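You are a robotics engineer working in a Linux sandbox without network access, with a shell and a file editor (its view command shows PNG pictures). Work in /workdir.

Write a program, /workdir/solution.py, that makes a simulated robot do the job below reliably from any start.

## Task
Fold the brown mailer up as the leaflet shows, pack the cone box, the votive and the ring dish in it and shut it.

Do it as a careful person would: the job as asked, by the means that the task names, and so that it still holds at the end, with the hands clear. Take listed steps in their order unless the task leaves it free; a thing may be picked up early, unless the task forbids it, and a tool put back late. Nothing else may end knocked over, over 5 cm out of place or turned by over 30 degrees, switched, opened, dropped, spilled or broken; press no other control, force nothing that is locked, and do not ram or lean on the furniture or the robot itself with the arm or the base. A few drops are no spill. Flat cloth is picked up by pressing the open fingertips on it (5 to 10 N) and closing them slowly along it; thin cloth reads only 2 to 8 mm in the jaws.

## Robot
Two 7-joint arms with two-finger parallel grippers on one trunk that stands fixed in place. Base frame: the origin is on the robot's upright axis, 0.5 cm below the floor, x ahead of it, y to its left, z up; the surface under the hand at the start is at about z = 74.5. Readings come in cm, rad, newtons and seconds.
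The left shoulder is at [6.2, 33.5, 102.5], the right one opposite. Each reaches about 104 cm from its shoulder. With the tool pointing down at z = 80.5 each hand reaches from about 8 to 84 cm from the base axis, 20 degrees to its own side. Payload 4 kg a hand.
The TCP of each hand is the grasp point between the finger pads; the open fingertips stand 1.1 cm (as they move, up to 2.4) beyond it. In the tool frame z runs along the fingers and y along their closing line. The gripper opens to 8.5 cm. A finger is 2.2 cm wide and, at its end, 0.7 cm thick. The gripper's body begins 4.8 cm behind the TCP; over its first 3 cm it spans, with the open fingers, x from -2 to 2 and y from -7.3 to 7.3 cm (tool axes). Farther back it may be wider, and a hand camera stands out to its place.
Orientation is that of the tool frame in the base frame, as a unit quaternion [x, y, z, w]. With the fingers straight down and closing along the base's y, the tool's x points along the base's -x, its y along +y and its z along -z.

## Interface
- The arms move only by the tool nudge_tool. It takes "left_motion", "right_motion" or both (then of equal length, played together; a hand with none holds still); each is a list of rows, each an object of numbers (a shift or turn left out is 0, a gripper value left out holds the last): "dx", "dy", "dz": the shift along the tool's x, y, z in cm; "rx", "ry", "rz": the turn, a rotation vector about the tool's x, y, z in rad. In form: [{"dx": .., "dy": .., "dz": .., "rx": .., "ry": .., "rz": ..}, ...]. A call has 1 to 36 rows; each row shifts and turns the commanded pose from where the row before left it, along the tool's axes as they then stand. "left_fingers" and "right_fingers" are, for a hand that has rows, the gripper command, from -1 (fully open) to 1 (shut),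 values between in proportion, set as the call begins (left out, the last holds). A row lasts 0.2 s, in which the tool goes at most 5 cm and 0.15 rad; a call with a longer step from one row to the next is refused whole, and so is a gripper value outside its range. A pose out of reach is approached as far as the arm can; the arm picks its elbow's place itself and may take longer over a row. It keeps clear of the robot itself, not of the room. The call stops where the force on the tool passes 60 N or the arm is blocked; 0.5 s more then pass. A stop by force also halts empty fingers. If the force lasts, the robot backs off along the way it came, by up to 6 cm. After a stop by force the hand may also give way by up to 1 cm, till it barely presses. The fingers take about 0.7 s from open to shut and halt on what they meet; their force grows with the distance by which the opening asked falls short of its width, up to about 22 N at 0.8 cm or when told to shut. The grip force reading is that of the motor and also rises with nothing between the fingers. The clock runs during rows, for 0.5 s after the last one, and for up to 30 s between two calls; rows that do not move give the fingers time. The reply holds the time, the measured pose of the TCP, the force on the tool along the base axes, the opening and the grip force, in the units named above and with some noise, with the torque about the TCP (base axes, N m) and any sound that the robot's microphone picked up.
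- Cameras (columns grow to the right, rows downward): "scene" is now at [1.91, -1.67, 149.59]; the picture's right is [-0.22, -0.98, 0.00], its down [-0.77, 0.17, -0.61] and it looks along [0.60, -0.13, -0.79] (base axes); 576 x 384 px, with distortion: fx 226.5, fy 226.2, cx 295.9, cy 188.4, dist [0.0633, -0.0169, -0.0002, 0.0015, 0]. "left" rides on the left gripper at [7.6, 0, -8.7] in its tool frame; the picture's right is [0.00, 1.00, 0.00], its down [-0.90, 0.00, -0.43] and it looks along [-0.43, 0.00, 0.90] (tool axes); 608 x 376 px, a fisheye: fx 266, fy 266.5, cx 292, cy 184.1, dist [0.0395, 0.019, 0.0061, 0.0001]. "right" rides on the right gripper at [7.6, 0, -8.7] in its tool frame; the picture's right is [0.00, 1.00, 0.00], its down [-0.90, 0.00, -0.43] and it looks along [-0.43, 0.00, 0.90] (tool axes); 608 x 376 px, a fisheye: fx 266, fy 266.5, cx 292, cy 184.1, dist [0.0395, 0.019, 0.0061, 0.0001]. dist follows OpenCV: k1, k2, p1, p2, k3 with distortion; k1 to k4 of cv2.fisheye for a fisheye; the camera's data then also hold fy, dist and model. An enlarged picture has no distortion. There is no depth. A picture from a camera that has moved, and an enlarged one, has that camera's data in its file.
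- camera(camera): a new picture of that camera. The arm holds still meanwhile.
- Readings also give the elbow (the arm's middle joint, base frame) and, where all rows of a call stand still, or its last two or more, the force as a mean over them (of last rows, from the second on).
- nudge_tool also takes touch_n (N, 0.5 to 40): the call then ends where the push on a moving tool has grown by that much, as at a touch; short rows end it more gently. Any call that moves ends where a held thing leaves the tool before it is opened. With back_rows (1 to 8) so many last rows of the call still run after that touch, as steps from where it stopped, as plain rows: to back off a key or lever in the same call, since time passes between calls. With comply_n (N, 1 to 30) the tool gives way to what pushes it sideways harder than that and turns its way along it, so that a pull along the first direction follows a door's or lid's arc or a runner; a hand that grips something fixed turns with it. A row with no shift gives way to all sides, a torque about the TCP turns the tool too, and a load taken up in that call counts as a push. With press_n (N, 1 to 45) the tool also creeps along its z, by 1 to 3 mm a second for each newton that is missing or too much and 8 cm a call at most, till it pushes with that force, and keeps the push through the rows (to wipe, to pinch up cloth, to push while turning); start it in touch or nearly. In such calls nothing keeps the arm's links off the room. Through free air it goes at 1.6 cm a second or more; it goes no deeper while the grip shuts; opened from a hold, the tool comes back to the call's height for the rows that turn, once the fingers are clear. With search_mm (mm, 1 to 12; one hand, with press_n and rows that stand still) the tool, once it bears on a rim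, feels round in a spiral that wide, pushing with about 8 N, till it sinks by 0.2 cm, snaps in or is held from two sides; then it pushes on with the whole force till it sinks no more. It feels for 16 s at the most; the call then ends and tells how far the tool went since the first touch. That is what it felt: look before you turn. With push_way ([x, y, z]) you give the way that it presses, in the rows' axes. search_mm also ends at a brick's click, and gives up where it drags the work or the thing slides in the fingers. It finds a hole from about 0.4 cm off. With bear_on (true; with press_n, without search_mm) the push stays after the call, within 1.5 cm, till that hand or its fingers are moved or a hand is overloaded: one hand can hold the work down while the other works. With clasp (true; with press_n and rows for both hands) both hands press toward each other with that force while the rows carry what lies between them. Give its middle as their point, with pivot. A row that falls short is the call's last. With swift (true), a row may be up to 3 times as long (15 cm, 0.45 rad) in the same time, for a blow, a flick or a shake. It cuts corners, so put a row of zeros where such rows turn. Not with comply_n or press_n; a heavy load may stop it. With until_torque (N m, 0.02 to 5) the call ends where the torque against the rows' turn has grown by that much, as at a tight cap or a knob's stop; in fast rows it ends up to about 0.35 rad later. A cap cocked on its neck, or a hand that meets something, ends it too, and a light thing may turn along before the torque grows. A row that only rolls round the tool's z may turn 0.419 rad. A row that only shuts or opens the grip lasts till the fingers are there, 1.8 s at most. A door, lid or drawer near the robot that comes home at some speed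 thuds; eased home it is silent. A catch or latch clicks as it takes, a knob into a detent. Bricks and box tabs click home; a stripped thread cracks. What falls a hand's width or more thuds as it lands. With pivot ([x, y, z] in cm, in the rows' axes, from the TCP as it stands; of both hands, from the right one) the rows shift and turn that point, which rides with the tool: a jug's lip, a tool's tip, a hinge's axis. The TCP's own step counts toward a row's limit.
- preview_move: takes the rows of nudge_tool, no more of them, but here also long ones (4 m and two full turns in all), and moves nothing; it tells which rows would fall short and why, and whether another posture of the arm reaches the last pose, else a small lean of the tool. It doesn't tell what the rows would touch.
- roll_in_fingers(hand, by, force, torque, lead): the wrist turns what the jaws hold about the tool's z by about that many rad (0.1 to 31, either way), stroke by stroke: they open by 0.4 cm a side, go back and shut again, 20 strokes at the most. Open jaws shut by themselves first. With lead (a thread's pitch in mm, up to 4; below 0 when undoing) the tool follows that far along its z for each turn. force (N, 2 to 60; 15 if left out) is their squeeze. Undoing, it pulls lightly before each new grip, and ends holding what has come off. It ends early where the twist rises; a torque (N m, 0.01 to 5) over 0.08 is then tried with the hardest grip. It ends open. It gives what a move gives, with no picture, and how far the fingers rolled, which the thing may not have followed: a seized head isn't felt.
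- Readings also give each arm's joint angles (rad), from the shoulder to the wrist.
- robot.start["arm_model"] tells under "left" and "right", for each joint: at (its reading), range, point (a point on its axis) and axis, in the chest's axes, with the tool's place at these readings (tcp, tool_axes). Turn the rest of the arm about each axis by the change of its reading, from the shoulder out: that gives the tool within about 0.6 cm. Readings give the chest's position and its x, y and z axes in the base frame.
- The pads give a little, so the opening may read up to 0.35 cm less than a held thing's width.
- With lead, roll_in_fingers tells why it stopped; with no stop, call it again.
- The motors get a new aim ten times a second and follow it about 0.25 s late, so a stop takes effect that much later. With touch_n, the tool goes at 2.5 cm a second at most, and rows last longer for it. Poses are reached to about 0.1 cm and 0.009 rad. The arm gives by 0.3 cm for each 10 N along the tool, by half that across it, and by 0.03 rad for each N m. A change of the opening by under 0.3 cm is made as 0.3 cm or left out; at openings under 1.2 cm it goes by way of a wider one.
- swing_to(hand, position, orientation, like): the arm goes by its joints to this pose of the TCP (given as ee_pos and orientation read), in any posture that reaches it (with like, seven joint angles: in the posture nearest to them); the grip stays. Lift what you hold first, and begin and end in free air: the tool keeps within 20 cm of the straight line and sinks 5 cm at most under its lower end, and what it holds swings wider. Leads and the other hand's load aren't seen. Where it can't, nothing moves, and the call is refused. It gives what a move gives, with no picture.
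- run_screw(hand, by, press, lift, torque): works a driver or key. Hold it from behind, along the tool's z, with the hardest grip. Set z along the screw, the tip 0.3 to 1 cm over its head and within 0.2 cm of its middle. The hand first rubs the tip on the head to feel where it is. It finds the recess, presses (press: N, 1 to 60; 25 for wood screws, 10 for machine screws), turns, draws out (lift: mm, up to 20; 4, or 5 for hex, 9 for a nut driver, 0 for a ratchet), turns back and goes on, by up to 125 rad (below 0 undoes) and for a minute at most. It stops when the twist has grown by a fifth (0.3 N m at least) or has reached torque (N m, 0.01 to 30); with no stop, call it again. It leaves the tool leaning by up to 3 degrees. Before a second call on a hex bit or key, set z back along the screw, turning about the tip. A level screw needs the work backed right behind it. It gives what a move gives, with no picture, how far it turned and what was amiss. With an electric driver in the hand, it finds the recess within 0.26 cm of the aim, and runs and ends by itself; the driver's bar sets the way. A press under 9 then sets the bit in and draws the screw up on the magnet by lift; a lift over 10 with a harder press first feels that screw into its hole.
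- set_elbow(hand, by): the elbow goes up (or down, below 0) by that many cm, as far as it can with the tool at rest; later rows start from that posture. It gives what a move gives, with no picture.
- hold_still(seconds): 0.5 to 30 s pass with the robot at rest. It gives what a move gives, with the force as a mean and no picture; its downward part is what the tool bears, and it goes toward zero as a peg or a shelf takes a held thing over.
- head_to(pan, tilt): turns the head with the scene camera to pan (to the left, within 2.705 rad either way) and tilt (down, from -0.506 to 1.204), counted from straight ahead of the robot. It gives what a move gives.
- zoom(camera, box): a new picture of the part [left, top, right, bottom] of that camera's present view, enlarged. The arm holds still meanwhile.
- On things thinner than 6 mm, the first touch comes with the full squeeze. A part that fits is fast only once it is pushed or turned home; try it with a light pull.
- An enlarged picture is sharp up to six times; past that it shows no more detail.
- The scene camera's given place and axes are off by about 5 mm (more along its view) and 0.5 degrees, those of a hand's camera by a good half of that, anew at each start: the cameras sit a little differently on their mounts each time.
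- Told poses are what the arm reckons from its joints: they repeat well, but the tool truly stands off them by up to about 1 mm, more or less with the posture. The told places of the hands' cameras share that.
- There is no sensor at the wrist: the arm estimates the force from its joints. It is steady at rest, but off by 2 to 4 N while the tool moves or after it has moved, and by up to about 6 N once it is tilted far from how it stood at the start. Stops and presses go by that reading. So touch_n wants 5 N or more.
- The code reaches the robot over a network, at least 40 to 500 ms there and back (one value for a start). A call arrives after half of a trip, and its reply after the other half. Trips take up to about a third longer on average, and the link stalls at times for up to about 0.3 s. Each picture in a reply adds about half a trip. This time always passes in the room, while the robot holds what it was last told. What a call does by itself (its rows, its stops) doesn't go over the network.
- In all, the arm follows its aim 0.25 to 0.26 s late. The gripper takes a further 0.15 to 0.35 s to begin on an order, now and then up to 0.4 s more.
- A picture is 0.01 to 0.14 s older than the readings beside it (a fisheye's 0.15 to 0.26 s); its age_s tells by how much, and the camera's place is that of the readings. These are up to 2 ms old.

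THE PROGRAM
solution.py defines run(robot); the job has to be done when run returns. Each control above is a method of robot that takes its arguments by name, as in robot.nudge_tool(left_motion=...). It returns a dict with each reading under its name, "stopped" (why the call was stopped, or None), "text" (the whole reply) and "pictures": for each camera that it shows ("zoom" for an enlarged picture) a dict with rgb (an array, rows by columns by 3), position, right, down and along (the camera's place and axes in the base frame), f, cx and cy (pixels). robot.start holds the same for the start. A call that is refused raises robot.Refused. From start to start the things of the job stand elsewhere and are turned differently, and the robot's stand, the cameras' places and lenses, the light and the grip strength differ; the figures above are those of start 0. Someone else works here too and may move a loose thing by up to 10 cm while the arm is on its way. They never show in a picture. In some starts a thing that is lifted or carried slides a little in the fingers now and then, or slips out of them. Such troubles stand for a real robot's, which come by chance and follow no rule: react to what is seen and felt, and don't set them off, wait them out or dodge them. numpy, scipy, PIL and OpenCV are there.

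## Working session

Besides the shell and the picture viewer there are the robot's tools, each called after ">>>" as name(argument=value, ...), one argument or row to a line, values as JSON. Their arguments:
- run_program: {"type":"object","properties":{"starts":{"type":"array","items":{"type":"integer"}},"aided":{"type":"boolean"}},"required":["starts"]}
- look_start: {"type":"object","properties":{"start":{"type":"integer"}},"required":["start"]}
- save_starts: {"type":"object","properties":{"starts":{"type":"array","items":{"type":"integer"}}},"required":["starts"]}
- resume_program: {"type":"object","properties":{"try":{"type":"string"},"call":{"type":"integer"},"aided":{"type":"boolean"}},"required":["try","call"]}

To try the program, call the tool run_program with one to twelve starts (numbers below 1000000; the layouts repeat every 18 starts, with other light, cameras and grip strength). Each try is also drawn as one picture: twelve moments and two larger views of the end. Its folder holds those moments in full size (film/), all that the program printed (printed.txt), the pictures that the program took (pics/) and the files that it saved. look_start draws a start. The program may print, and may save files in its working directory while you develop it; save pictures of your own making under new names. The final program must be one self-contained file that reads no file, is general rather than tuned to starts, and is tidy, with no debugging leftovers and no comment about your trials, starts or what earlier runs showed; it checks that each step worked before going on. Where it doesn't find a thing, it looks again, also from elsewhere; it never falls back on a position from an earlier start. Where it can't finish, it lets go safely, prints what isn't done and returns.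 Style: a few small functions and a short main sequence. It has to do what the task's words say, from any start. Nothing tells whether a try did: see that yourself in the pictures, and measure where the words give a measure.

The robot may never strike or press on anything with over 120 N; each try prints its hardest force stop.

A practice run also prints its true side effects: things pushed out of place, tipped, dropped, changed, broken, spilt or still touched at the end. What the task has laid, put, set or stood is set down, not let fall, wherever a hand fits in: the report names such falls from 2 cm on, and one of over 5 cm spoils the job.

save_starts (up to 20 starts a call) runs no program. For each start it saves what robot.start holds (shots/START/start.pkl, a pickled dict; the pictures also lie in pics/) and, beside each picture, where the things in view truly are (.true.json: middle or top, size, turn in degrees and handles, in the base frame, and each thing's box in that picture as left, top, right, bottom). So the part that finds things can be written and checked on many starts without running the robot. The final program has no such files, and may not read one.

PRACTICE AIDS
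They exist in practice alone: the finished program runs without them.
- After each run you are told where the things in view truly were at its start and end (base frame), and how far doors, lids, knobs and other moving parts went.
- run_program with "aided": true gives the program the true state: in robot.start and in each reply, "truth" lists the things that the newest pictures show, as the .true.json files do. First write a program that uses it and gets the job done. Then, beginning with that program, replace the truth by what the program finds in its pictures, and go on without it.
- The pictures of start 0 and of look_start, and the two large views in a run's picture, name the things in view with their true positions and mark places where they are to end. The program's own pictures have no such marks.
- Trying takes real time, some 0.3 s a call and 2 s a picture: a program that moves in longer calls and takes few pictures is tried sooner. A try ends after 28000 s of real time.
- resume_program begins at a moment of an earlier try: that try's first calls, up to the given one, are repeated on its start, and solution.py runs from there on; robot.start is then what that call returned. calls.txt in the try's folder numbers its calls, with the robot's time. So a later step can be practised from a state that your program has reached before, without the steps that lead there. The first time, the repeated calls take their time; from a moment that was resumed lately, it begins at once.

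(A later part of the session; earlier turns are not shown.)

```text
truly, parts that move: brown mailer right inner wall turns from 90 (shut) to 0 (open) degrees: 0 at the start, 0 to 119.6 on the way, 94.7 at the end; brown mailer right wall top turns from 90 (shut) to 0 (open) degrees: 0 at the start, 0 to 89.3 on the way, 84.6 at the end; brown mailer right outer wall turns from 90 (shut) to 0 (open) degrees: 0 at the start, 0 to 90.4 on the way, 89.6 at the end; brown mailer right back ear turns from 90 (shut) to 0 (open) degrees: 0 at the start, 0 to 154.7 on the way, 89.5 at the end; brown mailer right front ear turns from 90 (shut) to 0 (open) degrees: -0 at the start, -4.1 to 149.4 on the way, 89.5 at the end; brown mailer left front ear turns from 90 (shut) to 0 (open) degrees: -0 at the start, -4.1 to 148.7 on the way, 89.5 at the end; brown mailer left inner wall turns from 90 (shut) to 0 (open) degrees: 0 at the start, 0 to 133 on the way, 87.4 at the end; brown mailer left wall top turns from 90 (shut) to 0 (open) degrees: 0 at the start, 0 to 93.4 on the way, 92 at the end
The mailer is folded, packed and shut.

start 206: the program ran to its end; ended at 1254 s after 553 calls; force stops 0; side effects: none; picture: runs/092_start206/film.png
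truly, at the start (base frame, cm): brown mailer middle [33.3, -9.2, 73.6], turned -106.0 degrees; cone box middle [54.7, -34.8, 74.4], turned -14.0 degrees; brown mailer inside top [33.7, -9.3, 73.7], turned -106.0 degrees; votive middle [56.6, 5.5, 74.5], turned -136.0 degrees; ring dish middle [45.1, -40.0, 74.3], turned -51.0 degrees; brown mailer left outer wall middle [36.9, 3.0, 73.6], turned to 0.0 degrees (shut 90.0, open 0.0); brown mailer left wall top middle [37.8, 6.2, 73.6], turned to 0.0 degrees (shut 90.0, open 0.0); brown mailer left back ear middle [45.4, -0.3, 73.6], turned to 0.0 degrees (shut 90.0, open 0.0); brown mailer left inner wall middle [38.8, 9.4, 73.6], turned to 0.0 degrees (shut 90.0, open 0.0); brown mailer left front ear middle [28.0, 4.9, 73.6], turned to -0.0 degrees (shut 90.0, open 0.0); brown mailer back wall middle [42.1, -11.8, 73.6], turned to -0.0 degrees (shut 90.0, open 0.0); brown mailer front wall middle [24.5, -6.6, 73.6], turned to 0.0 degrees (shut 90.0, open 0.0); brown mailer left lid wing middle [53.9, -4.1, 73.6], turned to 0.0 degrees (shut 90.0, open 0.0); drain pin middle [38.7, 21.3, 76.2], turned -90.0 degrees; drain pin middle [33.9, 21.3, 76.2], turned -90.0 degrees; drain pin middle [43.5, 21.3, 76.2], turned -90.0 degrees
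truly, at the end (base frame, cm): brown mailer middle [47.1, -16.3, 73.6], turned -102.0 degrees; cone box middle [43.9, -15.6, 74.7], turned 77.0 degrees; brown mailer inside top [47.5, -16.4, 73.7], turned -102.0 degrees; votive middle [50.5, -12.9, 74.8], turned -132.0 degrees; ring dish middle [48.5, -21.1, 74.6], turned 47.0 degrees; brown mailer right lid wing middle [51.1, -28.1, 85.8], turned to -0.5 degrees (shut 90.0, open 0.0); brown mailer tuck flap middle [53.6, -17.7, 94.4], turned to 0.0 degrees (shut 90.0, open 0.0); brown mailer left lid wing middle [55.7, -7.2, 85.8], turned to 0.0 degrees (shut 90.0, open 0.0); brown mailer right wall top middle [45.1, -25.3, 79.8], turned to 82.0 degrees (shut 90.0, open 0.0); brown mailer lid middle [53.4, -17.7, 85.7], turned to -1.0 degrees (shut 90.0, open 0.0); brown mailer left wall top middle [49.1, -7.2, 79.7], turned to 86.3 degrees (shut 90.0, open 0.0); brown mailer right outer wall middle [45.0, -25.7, 76.7], turned to 89.6 degrees (shut 90.0, open 0.0); brown mailer right inner wall middle [45.2, -25.0, 76.8], turned to 97.3 degrees (shut 90.0, open 0.0); brown mailer right front ear middle [41.7, -24.6, 76.6], turned to 89.5 degrees (shut 90.0, open 0.0); brown mailer right back ear middle [48.5, -26.1, 76.6], turned to 89.5 degrees (shut 90.0, open 0.0); brown mailer left outer wall middle [49.2, -6.9, 76.7], turned to 89.5 degrees (shut 90.0, open 0.0)
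truly, parts that move: brown mailer left outer wall turns from 90 (shut) to 0 (open) degrees: 0 at the start, 0 to 90.4 on the way, 89.5 at the end; brown mailer left wall top turns from 90 (shut) to 0 (open) degrees: 0 at the start, 0 to 87.4 on the way, 86.3 at the end; brown mailer left back ear turns from 90 (shut) to 0 (open) degrees: 0 at the start, 0 to 157.1 on the way, 89.5 at the end; brown mailer left inner wall turns from 90 (shut) to 0 (open) degrees: 0 at the start, 0 to 110.6 on the way, 93 at the end; brown mailer left front ear turns from 90 (shut) to 0 (open) degrees: -0 at the start, -3.7 to 148.9 on the way, 89.5 at the end; brown mailer back wall turns from 90 (shut) to 0 (open) degrees: -0 at the start, -0 to 92.2 on the way, 89.2 at the end; brown mailer front wall turns from 90 (shut) to 0 (open) degrees: 0 at the start, 0 to 136.4 on the way, 89.2 at the end; brown mailer left lid wing turns from 90 (shut) to 0 (open) degrees: 0 at the start, 0 to 0 on the way, 0 at the end
Not done: shutting the lid (the right arm has no room for its next move).

start 207: the program ran to its end; ended at 1274 s after 554 calls; force stops 0; side effects: none; picture: runs/092_start207/film.png
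truly, at the start (base frame, cm): brown mailer middle [43.4, -7.1, 74.2], turned -122.0 degrees; cone box middle [41.3, -32.3, 75.0], turned -119.0 degrees; brown mailer inside top [43.8, -7.3, 74.3], turned -122.0 degrees; votive middle [67.3, 8.1, 75.1], turned -25.0 degrees; ring dish middle [73.6, -31.7, 74.9], turned -14.0 degrees; drain pin middle [44.0, 23.5, 76.8], turned -88.0 degrees; brown mailer left front ear middle [42.1, 7.9, 74.2], turned to -0.0 degrees (shut 90.0, open 0.0); drain pin middle [48.8, 23.7, 76.8], turned -88.0 degrees; brown mailer left wall top middle [52.0, 6.5, 74.2], turned to 0.0 degrees (shut 90.0, open 0.0); brown mailer left inner wall middle [53.8, 9.3, 74.2], turned to 0.0 degrees (shut 90.0, open 0.0); brown mailer left outer wall middle [50.2, 3.6, 74.2], turned to 0.0 degrees (shut 90.0, open 0.0); drain pin middle [53.6, 23.8, 76.8], turned -88.0 degrees; pin block middle [48.8, 23.7, 75.1], turned -88.0 degrees; brown mailer right lid wing middle [53.3, -25.9, 74.2], turned to 0.0 degrees (shut 90.0, open 0.0); brown mailer right back ear middle [44.7, -22.1, 74.2], turned to 0.0 degrees (shut 90.0, open 0.0); brown mailer front wall middle [35.7, -2.2, 74.2], turned to 0.0 degrees (shut 90.0, open 0.0)
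truly, at the end (base frame, cm): brown mailer left wall top middle [54.2, 3.3, 80.3], turned to 87.6 degrees (shut 90.0, open 0.0); brown mailer left lid wing middle [54.3, 2.5, 77.8], turned to 89.9 degrees (shut 90.0, open 0.0); brown mailer left outer wall middle [54.1, 3.7, 77.3], turned to 89.6 degrees (shut 90.0, open 0.0); brown mailer left inner wall middle [54.2, 3.0, 77.3], turned to 91.7 degrees (shut 90.0, open 0.0); brown mailer lid middle [55.5, -5.8, 80.0], turned to 91.0 degrees (shut 90.0, open 0.0); brown mailer front wall middle [49.3, -6.7, 77.2], turned to 89.1 degrees (shut 90.0, open 0.0); brown mailer tuck flap middle [49.6, -6.7, 77.1], turned to 88.6 degrees (shut 90.0, open 0.0); brown mailer back wall middle [61.5, -5.0, 77.2], turned to 91.3 degrees (shut 90.0, open 0.0); drain pin middle [44.0, 23.5, 76.8], turned -88.0 degrees; pin block middle [48.8, 23.7, 75.1], turned -88.0 degrees; brown mailer right wall top middle [56.7, -15.0, 80.3], turned to 89.4 degrees (shut 90.0, open 0.0); brown mailer right lid wing middle [56.6, -14.2, 77.8], turned to 90.9 degrees (shut 90.0, open 0.0); brown mailer right inner wall middle [56.7, -14.7, 77.3], turned to 89.9 degrees (shut 90.0, open 0.0); thumb nut middle [63.3, 24.7, 74.9], turned 92.0 degrees; brown mailer right outer wall middle [56.8, -15.4, 77.3], turned to 89.5 degrees (shut 90.0, open 0.0); planter core middle [46.6, 31.1, 76.2], turned 92.0 degrees
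truly, parts that move: brown mailer left front ear turns from 90 (shut) to 0 (open) degrees: -0 at the start, -4.3 to 149.1 on the way, 89.5 at the end; brown mailer left wall top turns from 90 (shut) to 0 (open) degrees: 0 at the start, 0 to 89 on the way, 87.6 at the end; brown mailer left inner wall turns from 90 (shut) to 0 (open) degrees: 0 at the start, 0 to 129.3 on the way, 91.7 at the end; brown mailer left outer wall turns from 90 (shut) to 0 (open) degrees: 0 at the start, 0 to 90.5 on the way, 89.6 at the end; brown mailer right lid wing turns from 90 (shut) to 0 (open) degrees: 0 at the start, -1.1 to 155 on the way, 90.9 at the end; brown mailer right back ear turns from 90 (shut) to 0 (open) degrees: 0 at the start, 0 to 155.9 on the way, 89.5 at the end; brown mailer front wall turns from 90 (shut) to 0 (open) degrees: 0 at the start, 0 to 136.8 on the way, 89.1 at the end; brown mailer left back ear turns from 90 (shut) to 0 (open) degrees: 0 at the start, 0 to 157.5 on the way, 89.5 at the end
The mailer is folded, packed and shut.

start 208: the program ran to its end; ended at 458 s after 188 calls; force stops 0; side effects: none; picture: runs/092_start208/film.png
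truly, at the start (base frame, cm): brown mailer middle [55.3, 20.2, 74.4], turned -71.0 degrees; cone box middle [76.7, 5.9, 75.2], turned 61.0 degrees; brown mailer inside top [55.7, 20.3, 74.5], turned -71.0 degrees; votive middle [57.6, 50.2, 75.3], turned -74.0 degrees; ring dish middle [89.3, 14.1, 75.1], turned 92.0 degrees; brown mailer right front ear middle [50.5, 5.9, 74.4], turned to -0.0 degrees (shut 90.0, open 0.0); brown mailer right inner wall middle [61.5, 1.8, 74.4], turned to 0.0 degrees (shut 90.0, open 0.0); brown mailer right wall top middle [60.4, 5.0, 74.4], turned to 0.0 degrees (shut 90.0, open 0.0); brown mailer right outer wall middle [59.3, 8.2, 74.4], turned to 0.0 degrees (shut 90.0, open 0.0); brown mailer left front ear middle [42.9, 28.7, 74.4], turned to -0.0 degrees (shut 90.0, open 0.0); brown mailer front wall middle [46.6, 17.3, 74.4], turned to 0.0 degrees (shut 90.0, open 0.0); brown mailer left wall top middle [50.2, 35.4, 74.4], turned to 0.0 degrees (shut 90.0, open 0.0); brown mailer left outer wall middle [51.3, 32.2, 74.4], turned to 0.0 degrees (shut 90.0, open 0.0); brown mailer left inner wall middle [49.2, 38.5, 74.4], turned to 0.0 degrees (shut 90.0, open 0.0); drain pin middle [37.7, 47.4, 77.0], turned -58.0 degrees; drain pin middle [41.7, 49.9, 77.0], turned -58.0 degrees
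truly, at the end (base frame, cm): brown mailer middle [57.0, 20.5, 74.4], turned -75.0 degrees; cone box middle [76.7, 5.9, 75.2], turned 61.0 degrees; brown mailer inside top [57.4, 20.6, 74.6], turned -75.0 degrees; votive middle [57.6, 50.2, 75.3], turned -74.0 degrees; ring dish middle [89.3, 14.1, 75.1], turned 92.0 degrees; brown mailer right lid wing middle [74.1, 14.0, 83.1], turned to 0.0 degrees (shut 90.0, open 0.0); brown mailer left inner wall middle [52.9, 35.6, 81.8], turned to 22.4 degrees (shut 90.0, open 0.0); brown mailer right back ear middle [65.5, 13.1, 78.4], turned to 88.4 degrees (shut 90.0, open 0.0); brown mailer front wall middle [50.5, 18.7, 77.4], turned to 79.4 degrees (shut 90.0, open 0.0); brown mailer left front ear middle [50.7, 28.5, 77.8], turned to 86.3 degrees (shut 90.0, open 0.0); brown mailer lid middle [71.2, 24.3, 83.0], turned to 0.2 degrees (shut 90.0, open 0.0); brown mailer tuck flap middle [77.1, 25.9, 89.1], turned to 0.0 degrees (shut 90.0, open 0.0); brown mailer right front ear middle [53.7, 7.2, 77.3], turned to -1.0 degrees (shut 90.0, open 0.0); brown mailer left wall top middle [53.3, 34.3, 78.8], turned to 1.0 degrees (shut 90.0, open 0.0); brown mailer left back ear middle [60.7, 30.9, 78.4], turned to 92.3 degrees (shut 90.0, open 0.0); brown mailer left outer wall middle [53.9, 31.9, 76.5], turned to 43.4 degrees (shut 90.0, open 0.0)
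truly, parts that move: brown mailer right front ear turns from 90 (shut) to 0 (open) degrees: -0 at the start, -4.6 to -0 on the way, -1 at the end; brown mailer right inner wall turns from 90 (shut) to 0 (open) degrees: 0 at the start, 0 to 0 on the way, -0 at the end; brown mailer right wall top turns from 90 (shut) to 0 (open) degrees: 0 at the start, 0 to 0 on the way, -0 at the end; brown mailer right outer wall turns from 90 (shut) to 0 (open) degrees: 0 at the start, 0 to 0.9 on the way, 0.3 at the end; brown mailer left front ear turns from 90 (shut) to 0 (open) degrees: -0 at the start, -4.6 to 147.4 on the way, 86.3 at the end; brown mailer front wall turns from 90 (shut) to 0 (open) degrees: 0 at the start, 0 to 137 on the way, 79.4 at the end; brown mailer left wall top turns from 90 (shut) to 0 (open) degrees: 0 at the start, 0 to 14.1 on the way, 1 at the end; brown mailer left outer wall turns from 90 (shut) to 0 (open) degrees: 0 at the start, 0 to 87.3 on the way, 43.4 at the end
Not done: folding the mailer, packing the goods, shutting the lid (the right hand was stopped: stopped in row 3 (right hand): the arm was blocked; the commanded pose is now the measured one).

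start 209: the program ran to its end; ended at 1357 s after 552 calls; force stops 0; side effects: none; picture: runs/092_start209/film.png
truly, at the start (base frame, cm): brown mailer middle [43.4, -7.4, 73.8], turned -67.0 degrees; cone box middle [65.3, -31.1, 74.7], turned -107.0 degrees; brown mailer inside top [43.8, -7.2, 74.0], turned -67.0 degrees; votive middle [56.4, 24.3, 74.8], turned 99.0 degrees; ring dish middle [76.2, -14.6, 74.6], turned 99.0 degrees; brown mailer right inner wall middle [50.9, -25.2, 73.8], turned to 0.0 degrees (shut 90.0, open 0.0); brown mailer right wall top middle [49.6, -22.2, 73.8], turned to 0.0 degrees (shut 90.0, open 0.0); brown mailer right outer wall middle [48.3, -19.0, 73.8], turned to 0.0 degrees (shut 90.0, open 0.0); brown mailer right front ear middle [39.7, -21.9, 73.8], turned to -0.0 degrees (shut 90.0, open 0.0); brown mailer left back ear middle [47.1, 7.2, 73.8], turned to 0.0 degrees (shut 90.0, open 0.0); brown mailer right back ear middle [56.4, -14.9, 73.8], turned to 0.0 degrees (shut 90.0, open 0.0); brown mailer left wall top middle [37.2, 7.4, 73.8], turned to 0.0 degrees (shut 90.0, open 0.0); brown mailer left outer wall middle [38.5, 4.3, 73.8], turned to 0.0 degrees (shut 90.0, open 0.0); brown mailer left inner wall middle [35.9, 10.5, 73.8], turned to 0.0 degrees (shut 90.0, open 0.0); brown mailer left lid wing middle [56.2, 9.6, 73.8], turned to 0.0 degrees (shut 90.0, open 0.0); brown mailer front wall middle [35.0, -10.9, 73.8], turned to 0.0 degrees (shut 90.0, open 0.0)
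truly, at the end (base frame, cm): brown mailer middle [54.4, -4.7, 73.8], turned -80.0 degrees; brown mailer inside top [54.8, -4.7, 74.0], turned -80.0 degrees; brown mailer left wall top middle [52.8, 4.4, 79.9], turned to 93.4 degrees (shut 90.0, open 0.0); brown mailer left outer wall middle [52.7, 4.7, 76.9], turned to 89.6 degrees (shut 90.0, open 0.0); brown mailer left lid wing middle [53.0, 3.5, 77.4], turned to 93.4 degrees (shut 90.0, open 0.0); brown mailer left inner wall middle [52.9, 4.0, 76.9], turned to 85.9 degrees (shut 90.0, open 0.0); brown mailer lid middle [54.4, -4.7, 79.7], turned to 91.0 degrees (shut 90.0, open 0.0); brown mailer front wall middle [48.3, -5.8, 76.8], turned to 89.1 degrees (shut 90.0, open 0.0); brown mailer tuck flap middle [48.5, -5.7, 76.8], turned to 88.6 degrees (shut 90.0, open 0.0); brown mailer back wall middle [60.4, -3.7, 76.9], turned to 91.2 degrees (shut 90.0, open 0.0); brown mailer right wall top middle [55.9, -13.9, 80.0], turned to 83.2 degrees (shut 90.0, open 0.0); brown mailer right lid wing middle [55.8, -13.0, 77.4], turned to 92.6 degrees (shut 90.0, open 0.0); brown mailer right outer wall middle [56.0, -14.2, 76.9], turned to 89.6 degrees (shut 90.0, open 0.0); brown mailer right inner wall middle [55.9, -13.5, 77.0], turned to 96.1 degrees (shut 90.0, open 0.0); pin block middle [45.2, 30.4, 74.8], turned -77.0 degrees; thumb nut middle [59.2, 34.1, 74.6], turned 103.0 degrees
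truly, parts that move: brown mailer right inner wall turns from 90 (shut) to 0 (open) degrees: 0 at the start, 0 to 119.3 on the way, 96.1 at the end; brown mailer right wall top turns from 90 (shut) to 0 (open) degrees: 0 at the start, 0 to 88.7 on the way, 83.2 at the end; brown mailer right outer wall turns from 90 (shut) to 0 (open) degrees: 0 at the start, 0 to 90.4 on the way, 89.6 at the end; brown mailer right front ear turns from 90 (shut) to 0 (open) degrees: -0 at the start, -3.9 to 149.1 on the way, 89.5 at the end; brown mailer left back ear turns from 90 (shut) to 0 (open) degrees: 0 at the start, 0 to 156.9 on the way, 89.5 at the end; brown mailer right back ear turns from 90 (shut) to 0 (open) degrees: 0 at the start, 0 to 154.9 on the way, 89.5 at the end; brown mailer left wall top turns from 90 (shut) to 0 (open) degrees: 0 at the start, 0 to 94.7 on the way, 93.4 at the end; brown mailer left outer wall turns from 90 (shut) to 0 (open) degrees: 0 at the start, 0 to 90.4 on the way, 89.6 at the end
The mailer is folded, packed and shut.

start 210: the program ran to its end; ended at 1372 s after 571 calls; force stops 0; side effects: none; picture: runs/092_start210/film.png
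truly, at the start (base frame, cm): brown mailer middle [56.0, 1.7, 74.4], turned -73.0 degrees; cone box middle [81.6, -19.0, 75.2], turned 134.0 degrees; brown mailer inside top [56.4, 1.8, 74.5], turned -73.0 degrees; votive middle [70.2, 28.9, 75.3], turned 32.0 degrees; ring dish middle [56.6, -31.7, 75.1], turned -4.0 degrees; brown mailer left outer wall middle [52.4, 13.8, 74.4], turned to 0.0 degrees (shut 90.0, open 0.0); brown mailer left wall top middle [51.5, 17.0, 74.4], turned to 0.0 degrees (shut 90.0, open 0.0); brown mailer left inner wall middle [50.5, 20.2, 74.4], turned to 0.0 degrees (shut 90.0, open 0.0); brown mailer left back ear middle [61.3, 15.7, 74.4], turned to 0.0 degrees (shut 90.0, open 0.0); brown mailer left front ear middle [43.9, 10.6, 74.4], turned to -0.0 degrees (shut 90.0, open 0.0); brown mailer right front ear middle [50.8, -12.4, 74.4], turned to -0.0 degrees (shut 90.0, open 0.0); drain pin middle [50.2, 32.1, 77.0], turned -76.0 degrees; drain pin middle [45.5, 30.9, 77.0], turned -76.0 degrees; brown mailer right inner wall middle [61.5, -16.9, 74.4], turned to 0.0 degrees (shut 90.0, open 0.0); drain pin middle [54.8, 33.3, 77.0], turned -76.0 degrees; brown mailer right wall top middle [60.6, -13.7, 74.4], turned to 0.0 degrees (shut 90.0, open 0.0)
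truly, at the end (base frame, cm): brown mailer left wall top middle [52.7, 5.4, 80.5], turned to 85.5 degrees (shut 90.0, open 0.0); brown mailer left lid wing middle [52.8, 4.5, 78.0], turned to 92.9 degrees (shut 90.0, open 0.0); brown mailer left outer wall middle [52.7, 5.7, 77.5], turned to 89.6 degrees (shut 90.0, open 0.0); brown mailer left inner wall middle [52.8, 5.0, 77.5], turned to 93.8 degrees (shut 90.0, open 0.0); brown mailer lid middle [53.6, -3.8, 80.2], turned to 91.0 degrees (shut 90.0, open 0.0); brown mailer front wall middle [47.4, -4.4, 77.4], turned to 89.1 degrees (shut 90.0, open 0.0); brown mailer tuck flap middle [47.7, -4.4, 77.3], turned to 88.6 degrees (shut 90.0, open 0.0); brown mailer back wall middle [59.6, -3.3, 77.4], turned to 91.3 degrees (shut 90.0, open 0.0); brown mailer right wall top middle [54.4, -13.1, 80.5], turned to 87.0 degrees (shut 90.0, open 0.0); brown mailer right lid wing middle [54.4, -12.2, 78.0], turned to 91.3 degrees (shut 90.0, open 0.0); brown mailer right inner wall middle [54.4, -12.7, 77.5], turned to 92.3 degrees (shut 90.0, open 0.0); brown mailer right outer wall middle [54.5, -13.4, 77.5], turned to 89.6 degrees (shut 90.0, open 0.0); pin block middle [50.2, 32.1, 75.3], turned -76.0 degrees; planter core middle [38.6, 36.9, 76.4], turned 104.0 degrees; planter core middle [46.4, 38.9, 76.4], turned 104.0 degrees; thumb nut middle [64.1, 36.1, 75.1], turned 104.0 degrees
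truly, parts that move: brown mailer left outer wall turns from 90 (shut) to 0 (open) degrees: 0 at the start, 0 to 90.4 on the way, 89.6 at the end; brown mailer left wall top turns from 90 (shut) to 0 (open) degrees: 0 at the start, 0 to 86.9 on the way, 85.5 at the end; brown mailer left inner wall turns from 90 (shut) to 0 (open) degrees: 0 at the start, 0 to 120.2 on the way, 93.8 at the end; brown mailer left back ear turns from 90 (shut) to 0 (open) degrees: 0 at the start, 0 to 157.7 on the way, 89.5 at the end; brown mailer left front ear turns from 90 (shut) to 0 (open) degrees: -0 at the start, -4.7 to 148.8 on the way, 89.5 at the end; brown mailer right front ear turns from 90 (shut) to 0 (open) degrees: -0 at the start, -4.7 to 148.5 on the way, 89.5 at the end; brown mailer right inner wall turns from 90 (shut) to 0 (open) degrees: 0 at the start, 0 to 119 on the way, 92.3 at the end; brown mailer right wall top turns from 90 (shut) to 0 (open) degrees: 0 at the start, 0 to 93.4 on the way, 87 at the end
The mailer is folded, packed and shut.

start 211: the program ran to its end; ended at 1399 s after 568 calls; force stops 0; side effects: none; picture: runs/092_start211/film.png
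truly, at the start (base frame, cm): brown mailer middle [55.6, 1.9, 74.9], turned -97.0 degrees; cone box middle [63.1, -28.3, 75.7], turned 76.0 degrees; brown mailer inside top [55.9, 1.9, 75.0], turned -97.0 degrees; votive middle [72.9, 19.2, 75.8], turned 92.0 degrees; ring dish middle [72.1, -23.5, 75.6], turned 87.0 degrees; drain pin middle [46.3, 32.4, 77.5], turned -76.0 degrees; drain pin middle [51.0, 33.6, 77.5], turned -76.0 degrees; brown mailer left front ear middle [48.1, 15.0, 74.9], turned to -0.0 degrees (shut 90.0, open 0.0); brown mailer left wall top middle [57.6, 17.8, 74.9], turned to 0.0 degrees (shut 90.0, open 0.0); brown mailer left inner wall middle [58.1, 21.1, 74.9], turned to 0.0 degrees (shut 90.0, open 0.0); brown mailer left outer wall middle [57.2, 14.5, 74.9], turned to 0.0 degrees (shut 90.0, open 0.0); drain pin middle [55.6, 34.7, 77.5], turned -76.0 degrees; pin block middle [51.0, 33.6, 75.8], turned -76.0 degrees; brown mailer right front ear middle [45.0, -8.8, 74.9], turned to -0.0 degrees (shut 90.0, open 0.0); brown mailer right inner wall middle [53.0, -17.3, 74.9], turned to 0.0 degrees (shut 90.0, open 0.0); brown mailer right wall top middle [53.5, -14.0, 74.9], turned to 0.0 degrees (shut 90.0, open 0.0)
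truly, at the end (base frame, cm): brown mailer middle [53.5, -4.2, 74.9], turned -85.0 degrees; brown mailer inside top [53.9, -4.1, 75.0], turned -85.0 degrees; brown mailer left wall top middle [52.6, 5.1, 81.0], turned to 89.7 degrees (shut 90.0, open 0.0); brown mailer left lid wing middle [52.7, 4.3, 78.5], turned to 89.0 degrees (shut 90.0, open 0.0); brown mailer left outer wall middle [52.6, 5.4, 78.0], turned to 89.5 degrees (shut 90.0, open 0.0); brown mailer left inner wall middle [52.7, 4.7, 78.0], turned to 89.7 degrees (shut 90.0, open 0.0); brown mailer lid middle [53.5, -4.2, 80.7], turned to 91.0 degrees (shut 90.0, open 0.0); brown mailer front wall middle [47.3, -4.7, 77.9], turned to 89.1 degrees (shut 90.0, open 0.0); brown mailer tuck flap middle [47.6, -4.7, 77.8], turned to 88.6 degrees (shut 90.0, open 0.0); brown mailer back wall middle [59.6, -3.6, 77.9], turned to 91.3 degrees (shut 90.0, open 0.0); brown mailer right wall top middle [54.4, -13.4, 81.0], turned to 88.2 degrees (shut 90.0, open 0.0); brown mailer right lid wing middle [54.3, -12.4, 78.5], turned to 93.4 degrees (shut 90.0, open 0.0); brown mailer right outer wall middle [54.4, -13.7, 78.0], turned to 89.5 degrees (shut 90.0, open 0.0); brown mailer right inner wall middle [54.3, -13.0, 78.0], turned to 91.1 degrees (shut 90.0, open 0.0); drain pin middle [46.3, 32.4, 77.5], turned -76.0 degrees; drain pin middle [51.0, 33.6, 77.5], turned -76.0 degrees
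truly, parts that move: brown mailer left front ear turns from 90 (shut) to 0 (open) degrees: -0 at the start, -2 to 147.7 on the way, 89.5 at the end; brown mailer left wall top turns from 90 (shut) to 0 (open) degrees: 0 at the start, 0 to 91 on the way, 89.7 at the end; brown mailer left inner wall turns from 90 (shut) to 0 (open) degrees: 0 at the start, 0 to 110.7 on the way, 89.7 at the end; brown mailer left outer wall turns from 90 (shut) to 0 (open) degrees: 0 at the start, 0 to 90.4 on the way, 89.5 at the end; brown mailer right front ear turns from 90 (shut) to 0 (open) degrees: -0 at the start, -2 to 149.5 on the way, 89.5 at the end; brown mailer right inner wall turns from 90 (shut) to 0 (open) degrees: 0 at the start, 0 to 121.3 on the way, 91.1 at the end; brown mailer right wall top turns from 90 (shut) to 0 (open) degrees: 0 at the start, 0 to 92.3 on the way, 88.2 at the end; brown mailer left back ear turns from 90 (shut) to 0 (open) degrees: 0 at the start, 0 to 155.9 on the way, 89.5 at the end
The mailer is folded, packed and shut.
```

```bash
cd /workdir; cp solution.py tmp/final_092.py; dev/b t7
```

```text
(no output)
```

>>> run_program(
  starts=[200,204,206,208],
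  aided=true,
)

```text
start 200: the program ran to its end; ended at 1374 s after 601 calls; force stops 0; side effects: none; picture: runs/093_start200/film.png
truly, at the start (base frame, cm): brown mailer middle [39.8, -21.0, 73.7], turned -97.0 degrees; cone box middle [55.8, -46.1, 74.5], turned 127.0 degrees; brown mailer inside top [40.2, -21.1, 73.8], turned -97.0 degrees; votive middle [68.1, 9.2, 74.6], turned 174.0 degrees; ring dish middle [70.2, -41.7, 74.4], turned -87.0 degrees; brown mailer left inner wall middle [42.0, -1.8, 73.7], turned to 0.0 degrees (shut 90.0, open 0.0); brown mailer left wall top middle [41.7, -5.1, 73.7], turned to 0.0 degrees (shut 90.0, open 0.0); brown mailer left outer wall middle [41.3, -8.5, 73.7], turned to 0.0 degrees (shut 90.0, open 0.0); brown mailer left front ear middle [32.2, -8.1, 73.7], turned to -0.0 degrees (shut 90.0, open 0.0); drain pin middle [43.6, 15.3, 76.3], turned -88.0 degrees; drain pin middle [48.4, 15.5, 76.3], turned -88.0 degrees; brown mailer right wall top middle [38.0, -37.0, 73.7], turned to 0.0 degrees (shut 90.0, open 0.0); brown mailer right inner wall middle [37.6, -40.3, 73.7], turned to 0.0 degrees (shut 90.0, open 0.0); brown mailer right outer wall middle [38.4, -33.6, 73.7], turned to 0.0 degrees (shut 90.0, open 0.0); brown mailer left back ear middle [50.2, -10.2, 73.7], turned to 0.0 degrees (shut 90.0, open 0.0); pin block middle [48.4, 15.5, 74.6], turned -88.0 degrees
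truly, at the end (base frame, cm): brown mailer left wall top middle [53.6, 5.2, 79.8], turned to 88.6 degrees (shut 90.0, open 0.0); brown mailer left lid wing middle [53.7, 4.3, 77.3], turned to 92.1 degrees (shut 90.0, open 0.0); brown mailer left outer wall middle [53.6, 5.5, 76.7], turned to 89.5 degrees (shut 90.0, open 0.0); brown mailer left inner wall middle [53.6, 4.8, 76.8], turned to 90.7 degrees (shut 90.0, open 0.0); drain pin middle [48.4, 15.5, 76.3], turned -88.0 degrees; drain pin middle [53.2, 15.6, 76.3], turned -88.0 degrees; drain pin middle [43.6, 15.3, 76.3], turned -88.0 degrees; pin block middle [48.4, 15.5, 74.6], turned -88.0 degrees; brown mailer lid middle [54.4, -4.1, 79.5], turned to 91.0 degrees (shut 90.0, open 0.0); brown mailer front wall middle [48.2, -4.6, 76.7], turned to 89.1 degrees (shut 90.0, open 0.0); brown mailer tuck flap middle [48.5, -4.6, 76.6], turned to 88.6 degrees (shut 90.0, open 0.0); planter core middle [46.1, 22.9, 75.7], turned 92.0 degrees; planter core middle [54.1, 23.2, 75.7], turned 92.0 degrees; brown mailer back wall middle [60.5, -3.5, 76.7], turned to 91.3 degrees (shut 90.0, open 0.0); thumb nut middle [62.8, 16.4, 74.4], turned 92.0 degrees; planter core middle [38.1, 22.6, 75.7], turned 92.0 degrees
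truly, parts that move: brown mailer left inner wall turns from 90 (shut) to 0 (open) degrees: 0 at the start, 0 to 117.8 on the way, 90.7 at the end; brown mailer left wall top turns from 90 (shut) to 0 (open) degrees: 0 at the start, 0 to 90 on the way, 88.6 at the end; brown mailer left outer wall turns from 90 (shut) to 0 (open) degrees: 0 at the start, 0 to 90.4 on the way, 89.5 at the end; brown mailer left front ear turns from 90 (shut) to 0 (open) degrees: -0 at the start, -5.8 to 148.5 on the way, 89.5 at the end; brown mailer right wall top turns from 90 (shut) to 0 (open) degrees: 0 at the start, 0 to 91 on the way, 86.3 at the end; brown mailer right inner wall turns from 90 (shut) to 0 (open) degrees: 0 at the start, 0 to 121.5 on the way, 93 at the end; brown mailer right outer wall turns from 90 (shut) to 0 (open) degrees: 0 at the start, 0 to 90.5 on the way, 89.6 at the end; brown mailer left back ear turns from 90 (shut) to 0 (open) degrees: 0 at the start, 0 to 157.1 on the way, 89.5 at the end
The mailer is folded, packed and shut.

start 204: the program ran to its end; ended at 460 s after 192 calls; force stops 0; side effects: none; picture: runs/093_start204/film.png
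truly, at the start (base frame, cm): brown mailer middle [39.6, -19.4, 73.5], turned -88.0 degrees; cone box middle [50.7, -41.0, 74.4], turned 99.0 degrees; brown mailer inside top [40.0, -19.4, 73.7], turned -88.0 degrees; votive middle [56.5, 5.1, 74.5], turned 164.0 degrees; ring dish middle [59.7, -38.9, 74.3], turned 136.0 degrees; brown mailer right inner wall middle [40.3, -38.7, 73.5], turned to 0.0 degrees (shut 90.0, open 0.0); brown mailer right wall top middle [40.2, -35.4, 73.5], turned to 0.0 degrees (shut 90.0, open 0.0); brown mailer right outer wall middle [40.1, -32.0, 73.5], turned to 0.0 degrees (shut 90.0, open 0.0); brown mailer right front ear middle [31.0, -31.7, 73.5], turned to -0.0 degrees (shut 90.0, open 0.0); brown mailer right back ear middle [49.1, -31.1, 73.5], turned to 0.0 degrees (shut 90.0, open 0.0); brown mailer left lid wing middle [57.6, -8.0, 73.5], turned to 0.0 degrees (shut 90.0, open 0.0); brown mailer left back ear middle [48.3, -7.1, 73.5], turned to 0.0 degrees (shut 90.0, open 0.0); brown mailer left inner wall middle [38.9, 0.0, 73.5], turned to 0.0 degrees (shut 90.0, open 0.0); drain pin middle [48.7, 20.3, 76.2], turned -93.0 degrees; brown mailer left wall top middle [39.1, -3.4, 73.5], turned to 0.0 degrees (shut 90.0, open 0.0); brown mailer left outer wall middle [39.2, -6.8, 73.5], turned to 0.0 degrees (shut 90.0, open 0.0)
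truly, at the end (base frame, cm): brown mailer middle [42.1, -20.0, 77.7], turned -92.0 degrees; cone box middle [50.7, -41.0, 74.4], turned 99.0 degrees; brown mailer inside top [42.5, -20.0, 77.5], turned -92.0 degrees; votive middle [56.5, 5.1, 74.5], turned 164.0 degrees; ring dish middle [59.7, -38.9, 74.3], turned 136.0 degrees; brown mailer right front ear middle [38.5, -31.8, 84.4], turned to -1.1 degrees (shut 90.0, open 0.0); brown mailer front wall middle [39.0, -19.9, 84.5], turned to 76.9 degrees (shut 90.0, open 0.0); brown mailer left front ear middle [41.6, -10.5, 83.0], turned to 85.7 degrees (shut 90.0, open 0.0); brown mailer left inner wall middle [47.0, -3.7, 82.7], turned to 21.6 degrees (shut 90.0, open 0.0); brown mailer left wall top middle [45.1, -5.4, 80.6], turned to 0.4 degrees (shut 90.0, open 0.0); brown mailer left outer wall middle [43.7, -8.0, 79.1], turned to 38.0 degrees (shut 90.0, open 0.0); brown mailer right outer wall middle [41.7, -32.6, 77.7], turned to 0.5 degrees (shut 90.0, open 0.0); brown mailer right wall top middle [41.7, -36.0, 77.8], turned to -0.0 degrees (shut 90.0, open 0.0); brown mailer right inner wall middle [41.6, -39.3, 77.8], turned to -0.0 degrees (shut 90.0, open 0.0); brown mailer right back ear middle [49.3, -29.5, 76.3], turned to 87.8 degrees (shut 90.0, open 0.0); brown mailer left back ear middle [49.8, -11.0, 76.3], turned to 90.8 degrees (shut 90.0, open 0.0)
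truly, parts that move: brown mailer right inner wall turns from 90 (shut) to 0 (open) degrees: 0 at the start, 0 to 0 on the way, -0 at the end; brown mailer right wall top turns from 90 (shut) to 0 (open) degrees: 0 at the start, 0 to 0 on the way, -0 at the end; brown mailer right outer wall turns from 90 (shut) to 0 (open) degrees: 0 at the start, 0 to 0.7 on the way, 0.5 at the end; brown mailer right front ear turns from 90 (shut) to 0 (open) degrees: -0 at the start, -3 to -0 on the way, -1.1 at the end; brown mailer right back ear turns from 90 (shut) to 0 (open) degrees: 0 at the start, 0 to 155.3 on the way, 87.8 at the end; brown mailer left lid wing turns from 90 (shut) to 0 (open) degrees: 0 at the start, 0 to 0 on the way, 0 at the end; brown mailer left back ear turns from 90 (shut) to 0 (open) degrees: 0 at the start, 0 to 155.5 on the way, 90.8 at the end; brown mailer left inner wall turns from 90 (shut) to 0 (open) degrees: 0 at the start, 0 to 47.5 on the way, 21.6 at the end
Not done: folding the mailer, packing the goods, shutting the lid (the left hand was stopped: out of reach).

start 206: the program ran to its end; ended at 1132 s after 484 calls; force stops 0; side effects: none; picture: runs/093_start206/film.png
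truly, at the start (base frame, cm): brown mailer middle [33.3, -9.2, 73.6], turned -106.0 degrees; cone box middle [54.7, -34.8, 74.4], turned -14.0 degrees; brown mailer inside top [33.7, -9.3, 73.7], turned -106.0 degrees; votive middle [56.6, 5.5, 74.5], turned -136.0 degrees; ring dish middle [45.1, -40.0, 74.3], turned -51.0 degrees; brown mailer left outer wall middle [36.9, 3.0, 73.6], turned to 0.0 degrees (shut 90.0, open 0.0); brown mailer left wall top middle [37.8, 6.2, 73.6], turned to 0.0 degrees (shut 90.0, open 0.0); brown mailer left back ear middle [45.4, -0.3, 73.6], turned to 0.0 degrees (shut 90.0, open 0.0); brown mailer left inner wall middle [38.8, 9.4, 73.6], turned to 0.0 degrees (shut 90.0, open 0.0); brown mailer left front ear middle [28.0, 4.9, 73.6], turned to -0.0 degrees (shut 90.0, open 0.0); brown mailer back wall middle [42.1, -11.8, 73.6], turned to -0.0 degrees (shut 90.0, open 0.0); brown mailer front wall middle [24.5, -6.6, 73.6], turned to 0.0 degrees (shut 90.0, open 0.0); brown mailer left lid wing middle [53.9, -4.1, 73.6], turned to 0.0 degrees (shut 90.0, open 0.0); drain pin middle [38.7, 21.3, 76.2], turned -90.0 degrees; drain pin middle [33.9, 21.3, 76.2], turned -90.0 degrees; drain pin middle [43.5, 21.3, 76.2], turned -90.0 degrees
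truly, at the end (base frame, cm): brown mailer middle [49.0, -15.4, 73.6], turned -101.0 degrees; cone box middle [62.5, -37.7, 74.4], turned 12.0 degrees; brown mailer inside top [49.4, -15.5, 73.7], turned -101.0 degrees; votive middle [52.4, -11.8, 74.8], turned -126.0 degrees; ring dish middle [50.2, -19.7, 74.6], turned -12.0 degrees; brown mailer right lid wing middle [53.3, -27.1, 85.8], turned to -1.3 degrees (shut 90.0, open 0.0); brown mailer left lid wing middle [57.3, -6.1, 85.8], turned to 0.0 degrees (shut 90.0, open 0.0); brown mailer tuck flap middle [55.5, -16.6, 94.4], turned to -0.0 degrees (shut 90.0, open 0.0); brown mailer left wall top middle [50.7, -6.3, 79.7], turned to 88.4 degrees (shut 90.0, open 0.0); brown mailer lid middle [55.3, -16.6, 85.7], turned to -0.8 degrees (shut 90.0, open 0.0); brown mailer left outer wall middle [50.8, -6.0, 76.7], turned to 89.5 degrees (shut 90.0, open 0.0); brown mailer right wall top middle [47.3, -24.5, 79.7], turned to 86.5 degrees (shut 90.0, open 0.0); brown mailer left inner wall middle [50.6, -6.7, 76.7], turned to 90.9 degrees (shut 90.0, open 0.0); brown mailer right back ear middle [50.6, -25.2, 76.6], turned to 89.5 degrees (shut 90.0, open 0.0); brown mailer right outer wall middle [47.2, -24.8, 76.7], turned to 89.5 degrees (shut 90.0, open 0.0); brown mailer right inner wall middle [47.3, -24.1, 76.7], turned to 92.8 degrees (shut 90.0, open 0.0)
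truly, parts that move: brown mailer left outer wall turns from 90 (shut) to 0 (open) degrees: 0 at the start, 0 to 90.3 on the way, 89.5 at the end; brown mailer left wall top turns from 90 (shut) to 0 (open) degrees: 0 at the start, 0 to 94.8 on the way, 88.4 at the end; brown mailer left back ear turns from 90 (shut) to 0 (open) degrees: 0 at the start, 0 to 158 on the way, 89.5 at the end; brown mailer left inner wall turns from 90 (shut) to 0 (open) degrees: 0 at the start, 0 to 103.6 on the way, 90.9 at the end; brown mailer left front ear turns from 90 (shut) to 0 (open) degrees: -0 at the start, -2.5 to 149.3 on the way, 89.5 at the end; brown mailer back wall turns from 90 (shut) to 0 (open) degrees: -0 at the start, -0 to 92.2 on the way, 89.2 at the end; brown mailer front wall turns from 90 (shut) to 0 (open) degrees: 0 at the start, 0 to 135.6 on the way, 89.2 at the end; brown mailer left lid wing turns from 90 (shut) to 0 (open) degrees: 0 at the start, 0 to 0 on the way, 0 at the end
Not done: packing the goods, shutting the lid (the right hand was stopped: stopped in row 13 (right hand): the arm was blocked (upper arm on something outside); the commanded pose is now the measured one).

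start 208: the program ran to its end; ended at 457 s after 188 calls; force stops 1, the hardest at 60 N; side effects: none; picture: runs/093_start208/film.png
truly, at the start (base frame, cm): brown mailer middle [55.3, 20.2, 74.4], turned -71.0 degrees; cone box middle [76.7, 5.9, 75.2], turned 61.0 degrees; brown mailer inside top [55.7, 20.3, 74.5], turned -71.0 degrees; votive middle [57.6, 50.2, 75.3], turned -74.0 degrees; ring dish middle [89.3, 14.1, 75.1], turned 92.0 degrees; brown mailer right front ear middle [50.5, 5.9, 74.4], turned to -0.0 degrees (shut 90.0, open 0.0); brown mailer right inner wall middle [61.5, 1.8, 74.4], turned to 0.0 degrees (shut 90.0, open 0.0); brown mailer right wall top middle [60.4, 5.0, 74.4], turned to 0.0 degrees (shut 90.0, open 0.0); brown mailer right outer wall middle [59.3, 8.2, 74.4], turned to 0.0 degrees (shut 90.0, open 0.0); brown mailer left front ear middle [42.9, 28.7, 74.4], turned to -0.0 degrees (shut 90.0, open 0.0); brown mailer front wall middle [46.6, 17.3, 74.4], turned to 0.0 degrees (shut 90.0, open 0.0); brown mailer left wall top middle [50.2, 35.4, 74.4], turned to 0.0 degrees (shut 90.0, open 0.0); brown mailer left outer wall middle [51.3, 32.2, 74.4], turned to 0.0 degrees (shut 90.0, open 0.0); brown mailer left inner wall middle [49.2, 38.5, 74.4], turned to 0.0 degrees (shut 90.0, open 0.0); drain pin middle [37.7, 47.4, 77.0], turned -58.0 degrees; drain pin middle [41.7, 49.9, 77.0], turned -58.0 degrees
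truly, at the end (base frame, cm): brown mailer middle [58.3, 21.2, 78.6], turned -77.0 degrees; cone box middle [76.7, 5.9, 75.2], turned 61.0 degrees; brown mailer inside top [58.7, 21.3, 78.5], turned -77.0 degrees; votive middle [57.6, 50.2, 75.3], turned -74.0 degrees; ring dish middle [89.3, 14.1, 75.1], turned 92.0 degrees; brown mailer right front ear middle [58.0, 8.9, 85.4], turned to -1.0 degrees (shut 90.0, open 0.0); brown mailer front wall middle [55.4, 20.6, 85.4], turned to 77.1 degrees (shut 90.0, open 0.0); brown mailer left front ear middle [55.6, 30.3, 83.9], turned to 85.8 degrees (shut 90.0, open 0.0); brown mailer right outer wall middle [61.1, 8.9, 78.7], turned to 0.4 degrees (shut 90.0, open 0.0); brown mailer right wall top middle [61.9, 5.6, 78.7], turned to -0.0 degrees (shut 90.0, open 0.0); brown mailer right inner wall middle [62.6, 2.3, 78.7], turned to -0.0 degrees (shut 90.0, open 0.0); brown mailer left outer wall middle [57.1, 33.1, 80.1], turned to 42.1 degrees (shut 90.0, open 0.0); brown mailer left inner wall middle [59.8, 37.7, 83.9], turned to 24.8 degrees (shut 90.0, open 0.0); brown mailer left wall top middle [58.1, 35.9, 81.8], turned to 1.1 degrees (shut 90.0, open 0.0); brown mailer right back ear middle [67.6, 13.7, 77.2], turned to 87.4 degrees (shut 90.0, open 0.0); brown mailer left back ear middle [63.6, 31.8, 77.1], turned to 92.2 degrees (shut 90.0, open 0.0)
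truly, parts that move: brown mailer right front ear turns from 90 (shut) to 0 (open) degrees: -0 at the start, -4.1 to -0 on the way, -1 at the end; brown mailer right inner wall turns from 90 (shut) to 0 (open) degrees: 0 at the start, 0 to 0 on the way, -0 at the end; brown mailer right wall top turns from 90 (shut) to 0 (open) degrees: 0 at the start, 0 to 0 on the way, -0 at the end; brown mailer right outer wall turns from 90 (shut) to 0 (open) degrees: 0 at the start, 0 to 0.8 on the way, 0.4 at the end; brown mailer left front ear turns from 90 (shut) to 0 (open) degrees: -0 at the start, -4.1 to 147 on the way, 85.8 at the end; brown mailer front wall turns from 90 (shut) to 0 (open) degrees: 0 at the start, 0 to 136.7 on the way, 77.1 at the end; brown mailer left wall top turns from 90 (shut) to 0 (open) degrees: 0 at the start, 0 to 10.1 on the way, 1.1 at the end; brown mailer left outer wall turns from 90 (shut) to 0 (open) degrees: 0 at the start, 0 to 82.4 on the way, 42.1 at the end
Not done: folding the mailer, packing the goods, shutting the lid (the left hand was stopped: stopped in row 1 (left hand): the force on the tool passed its limit at 60 N (the readings are from after the stop); the commanded pose is now the measured one).
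```

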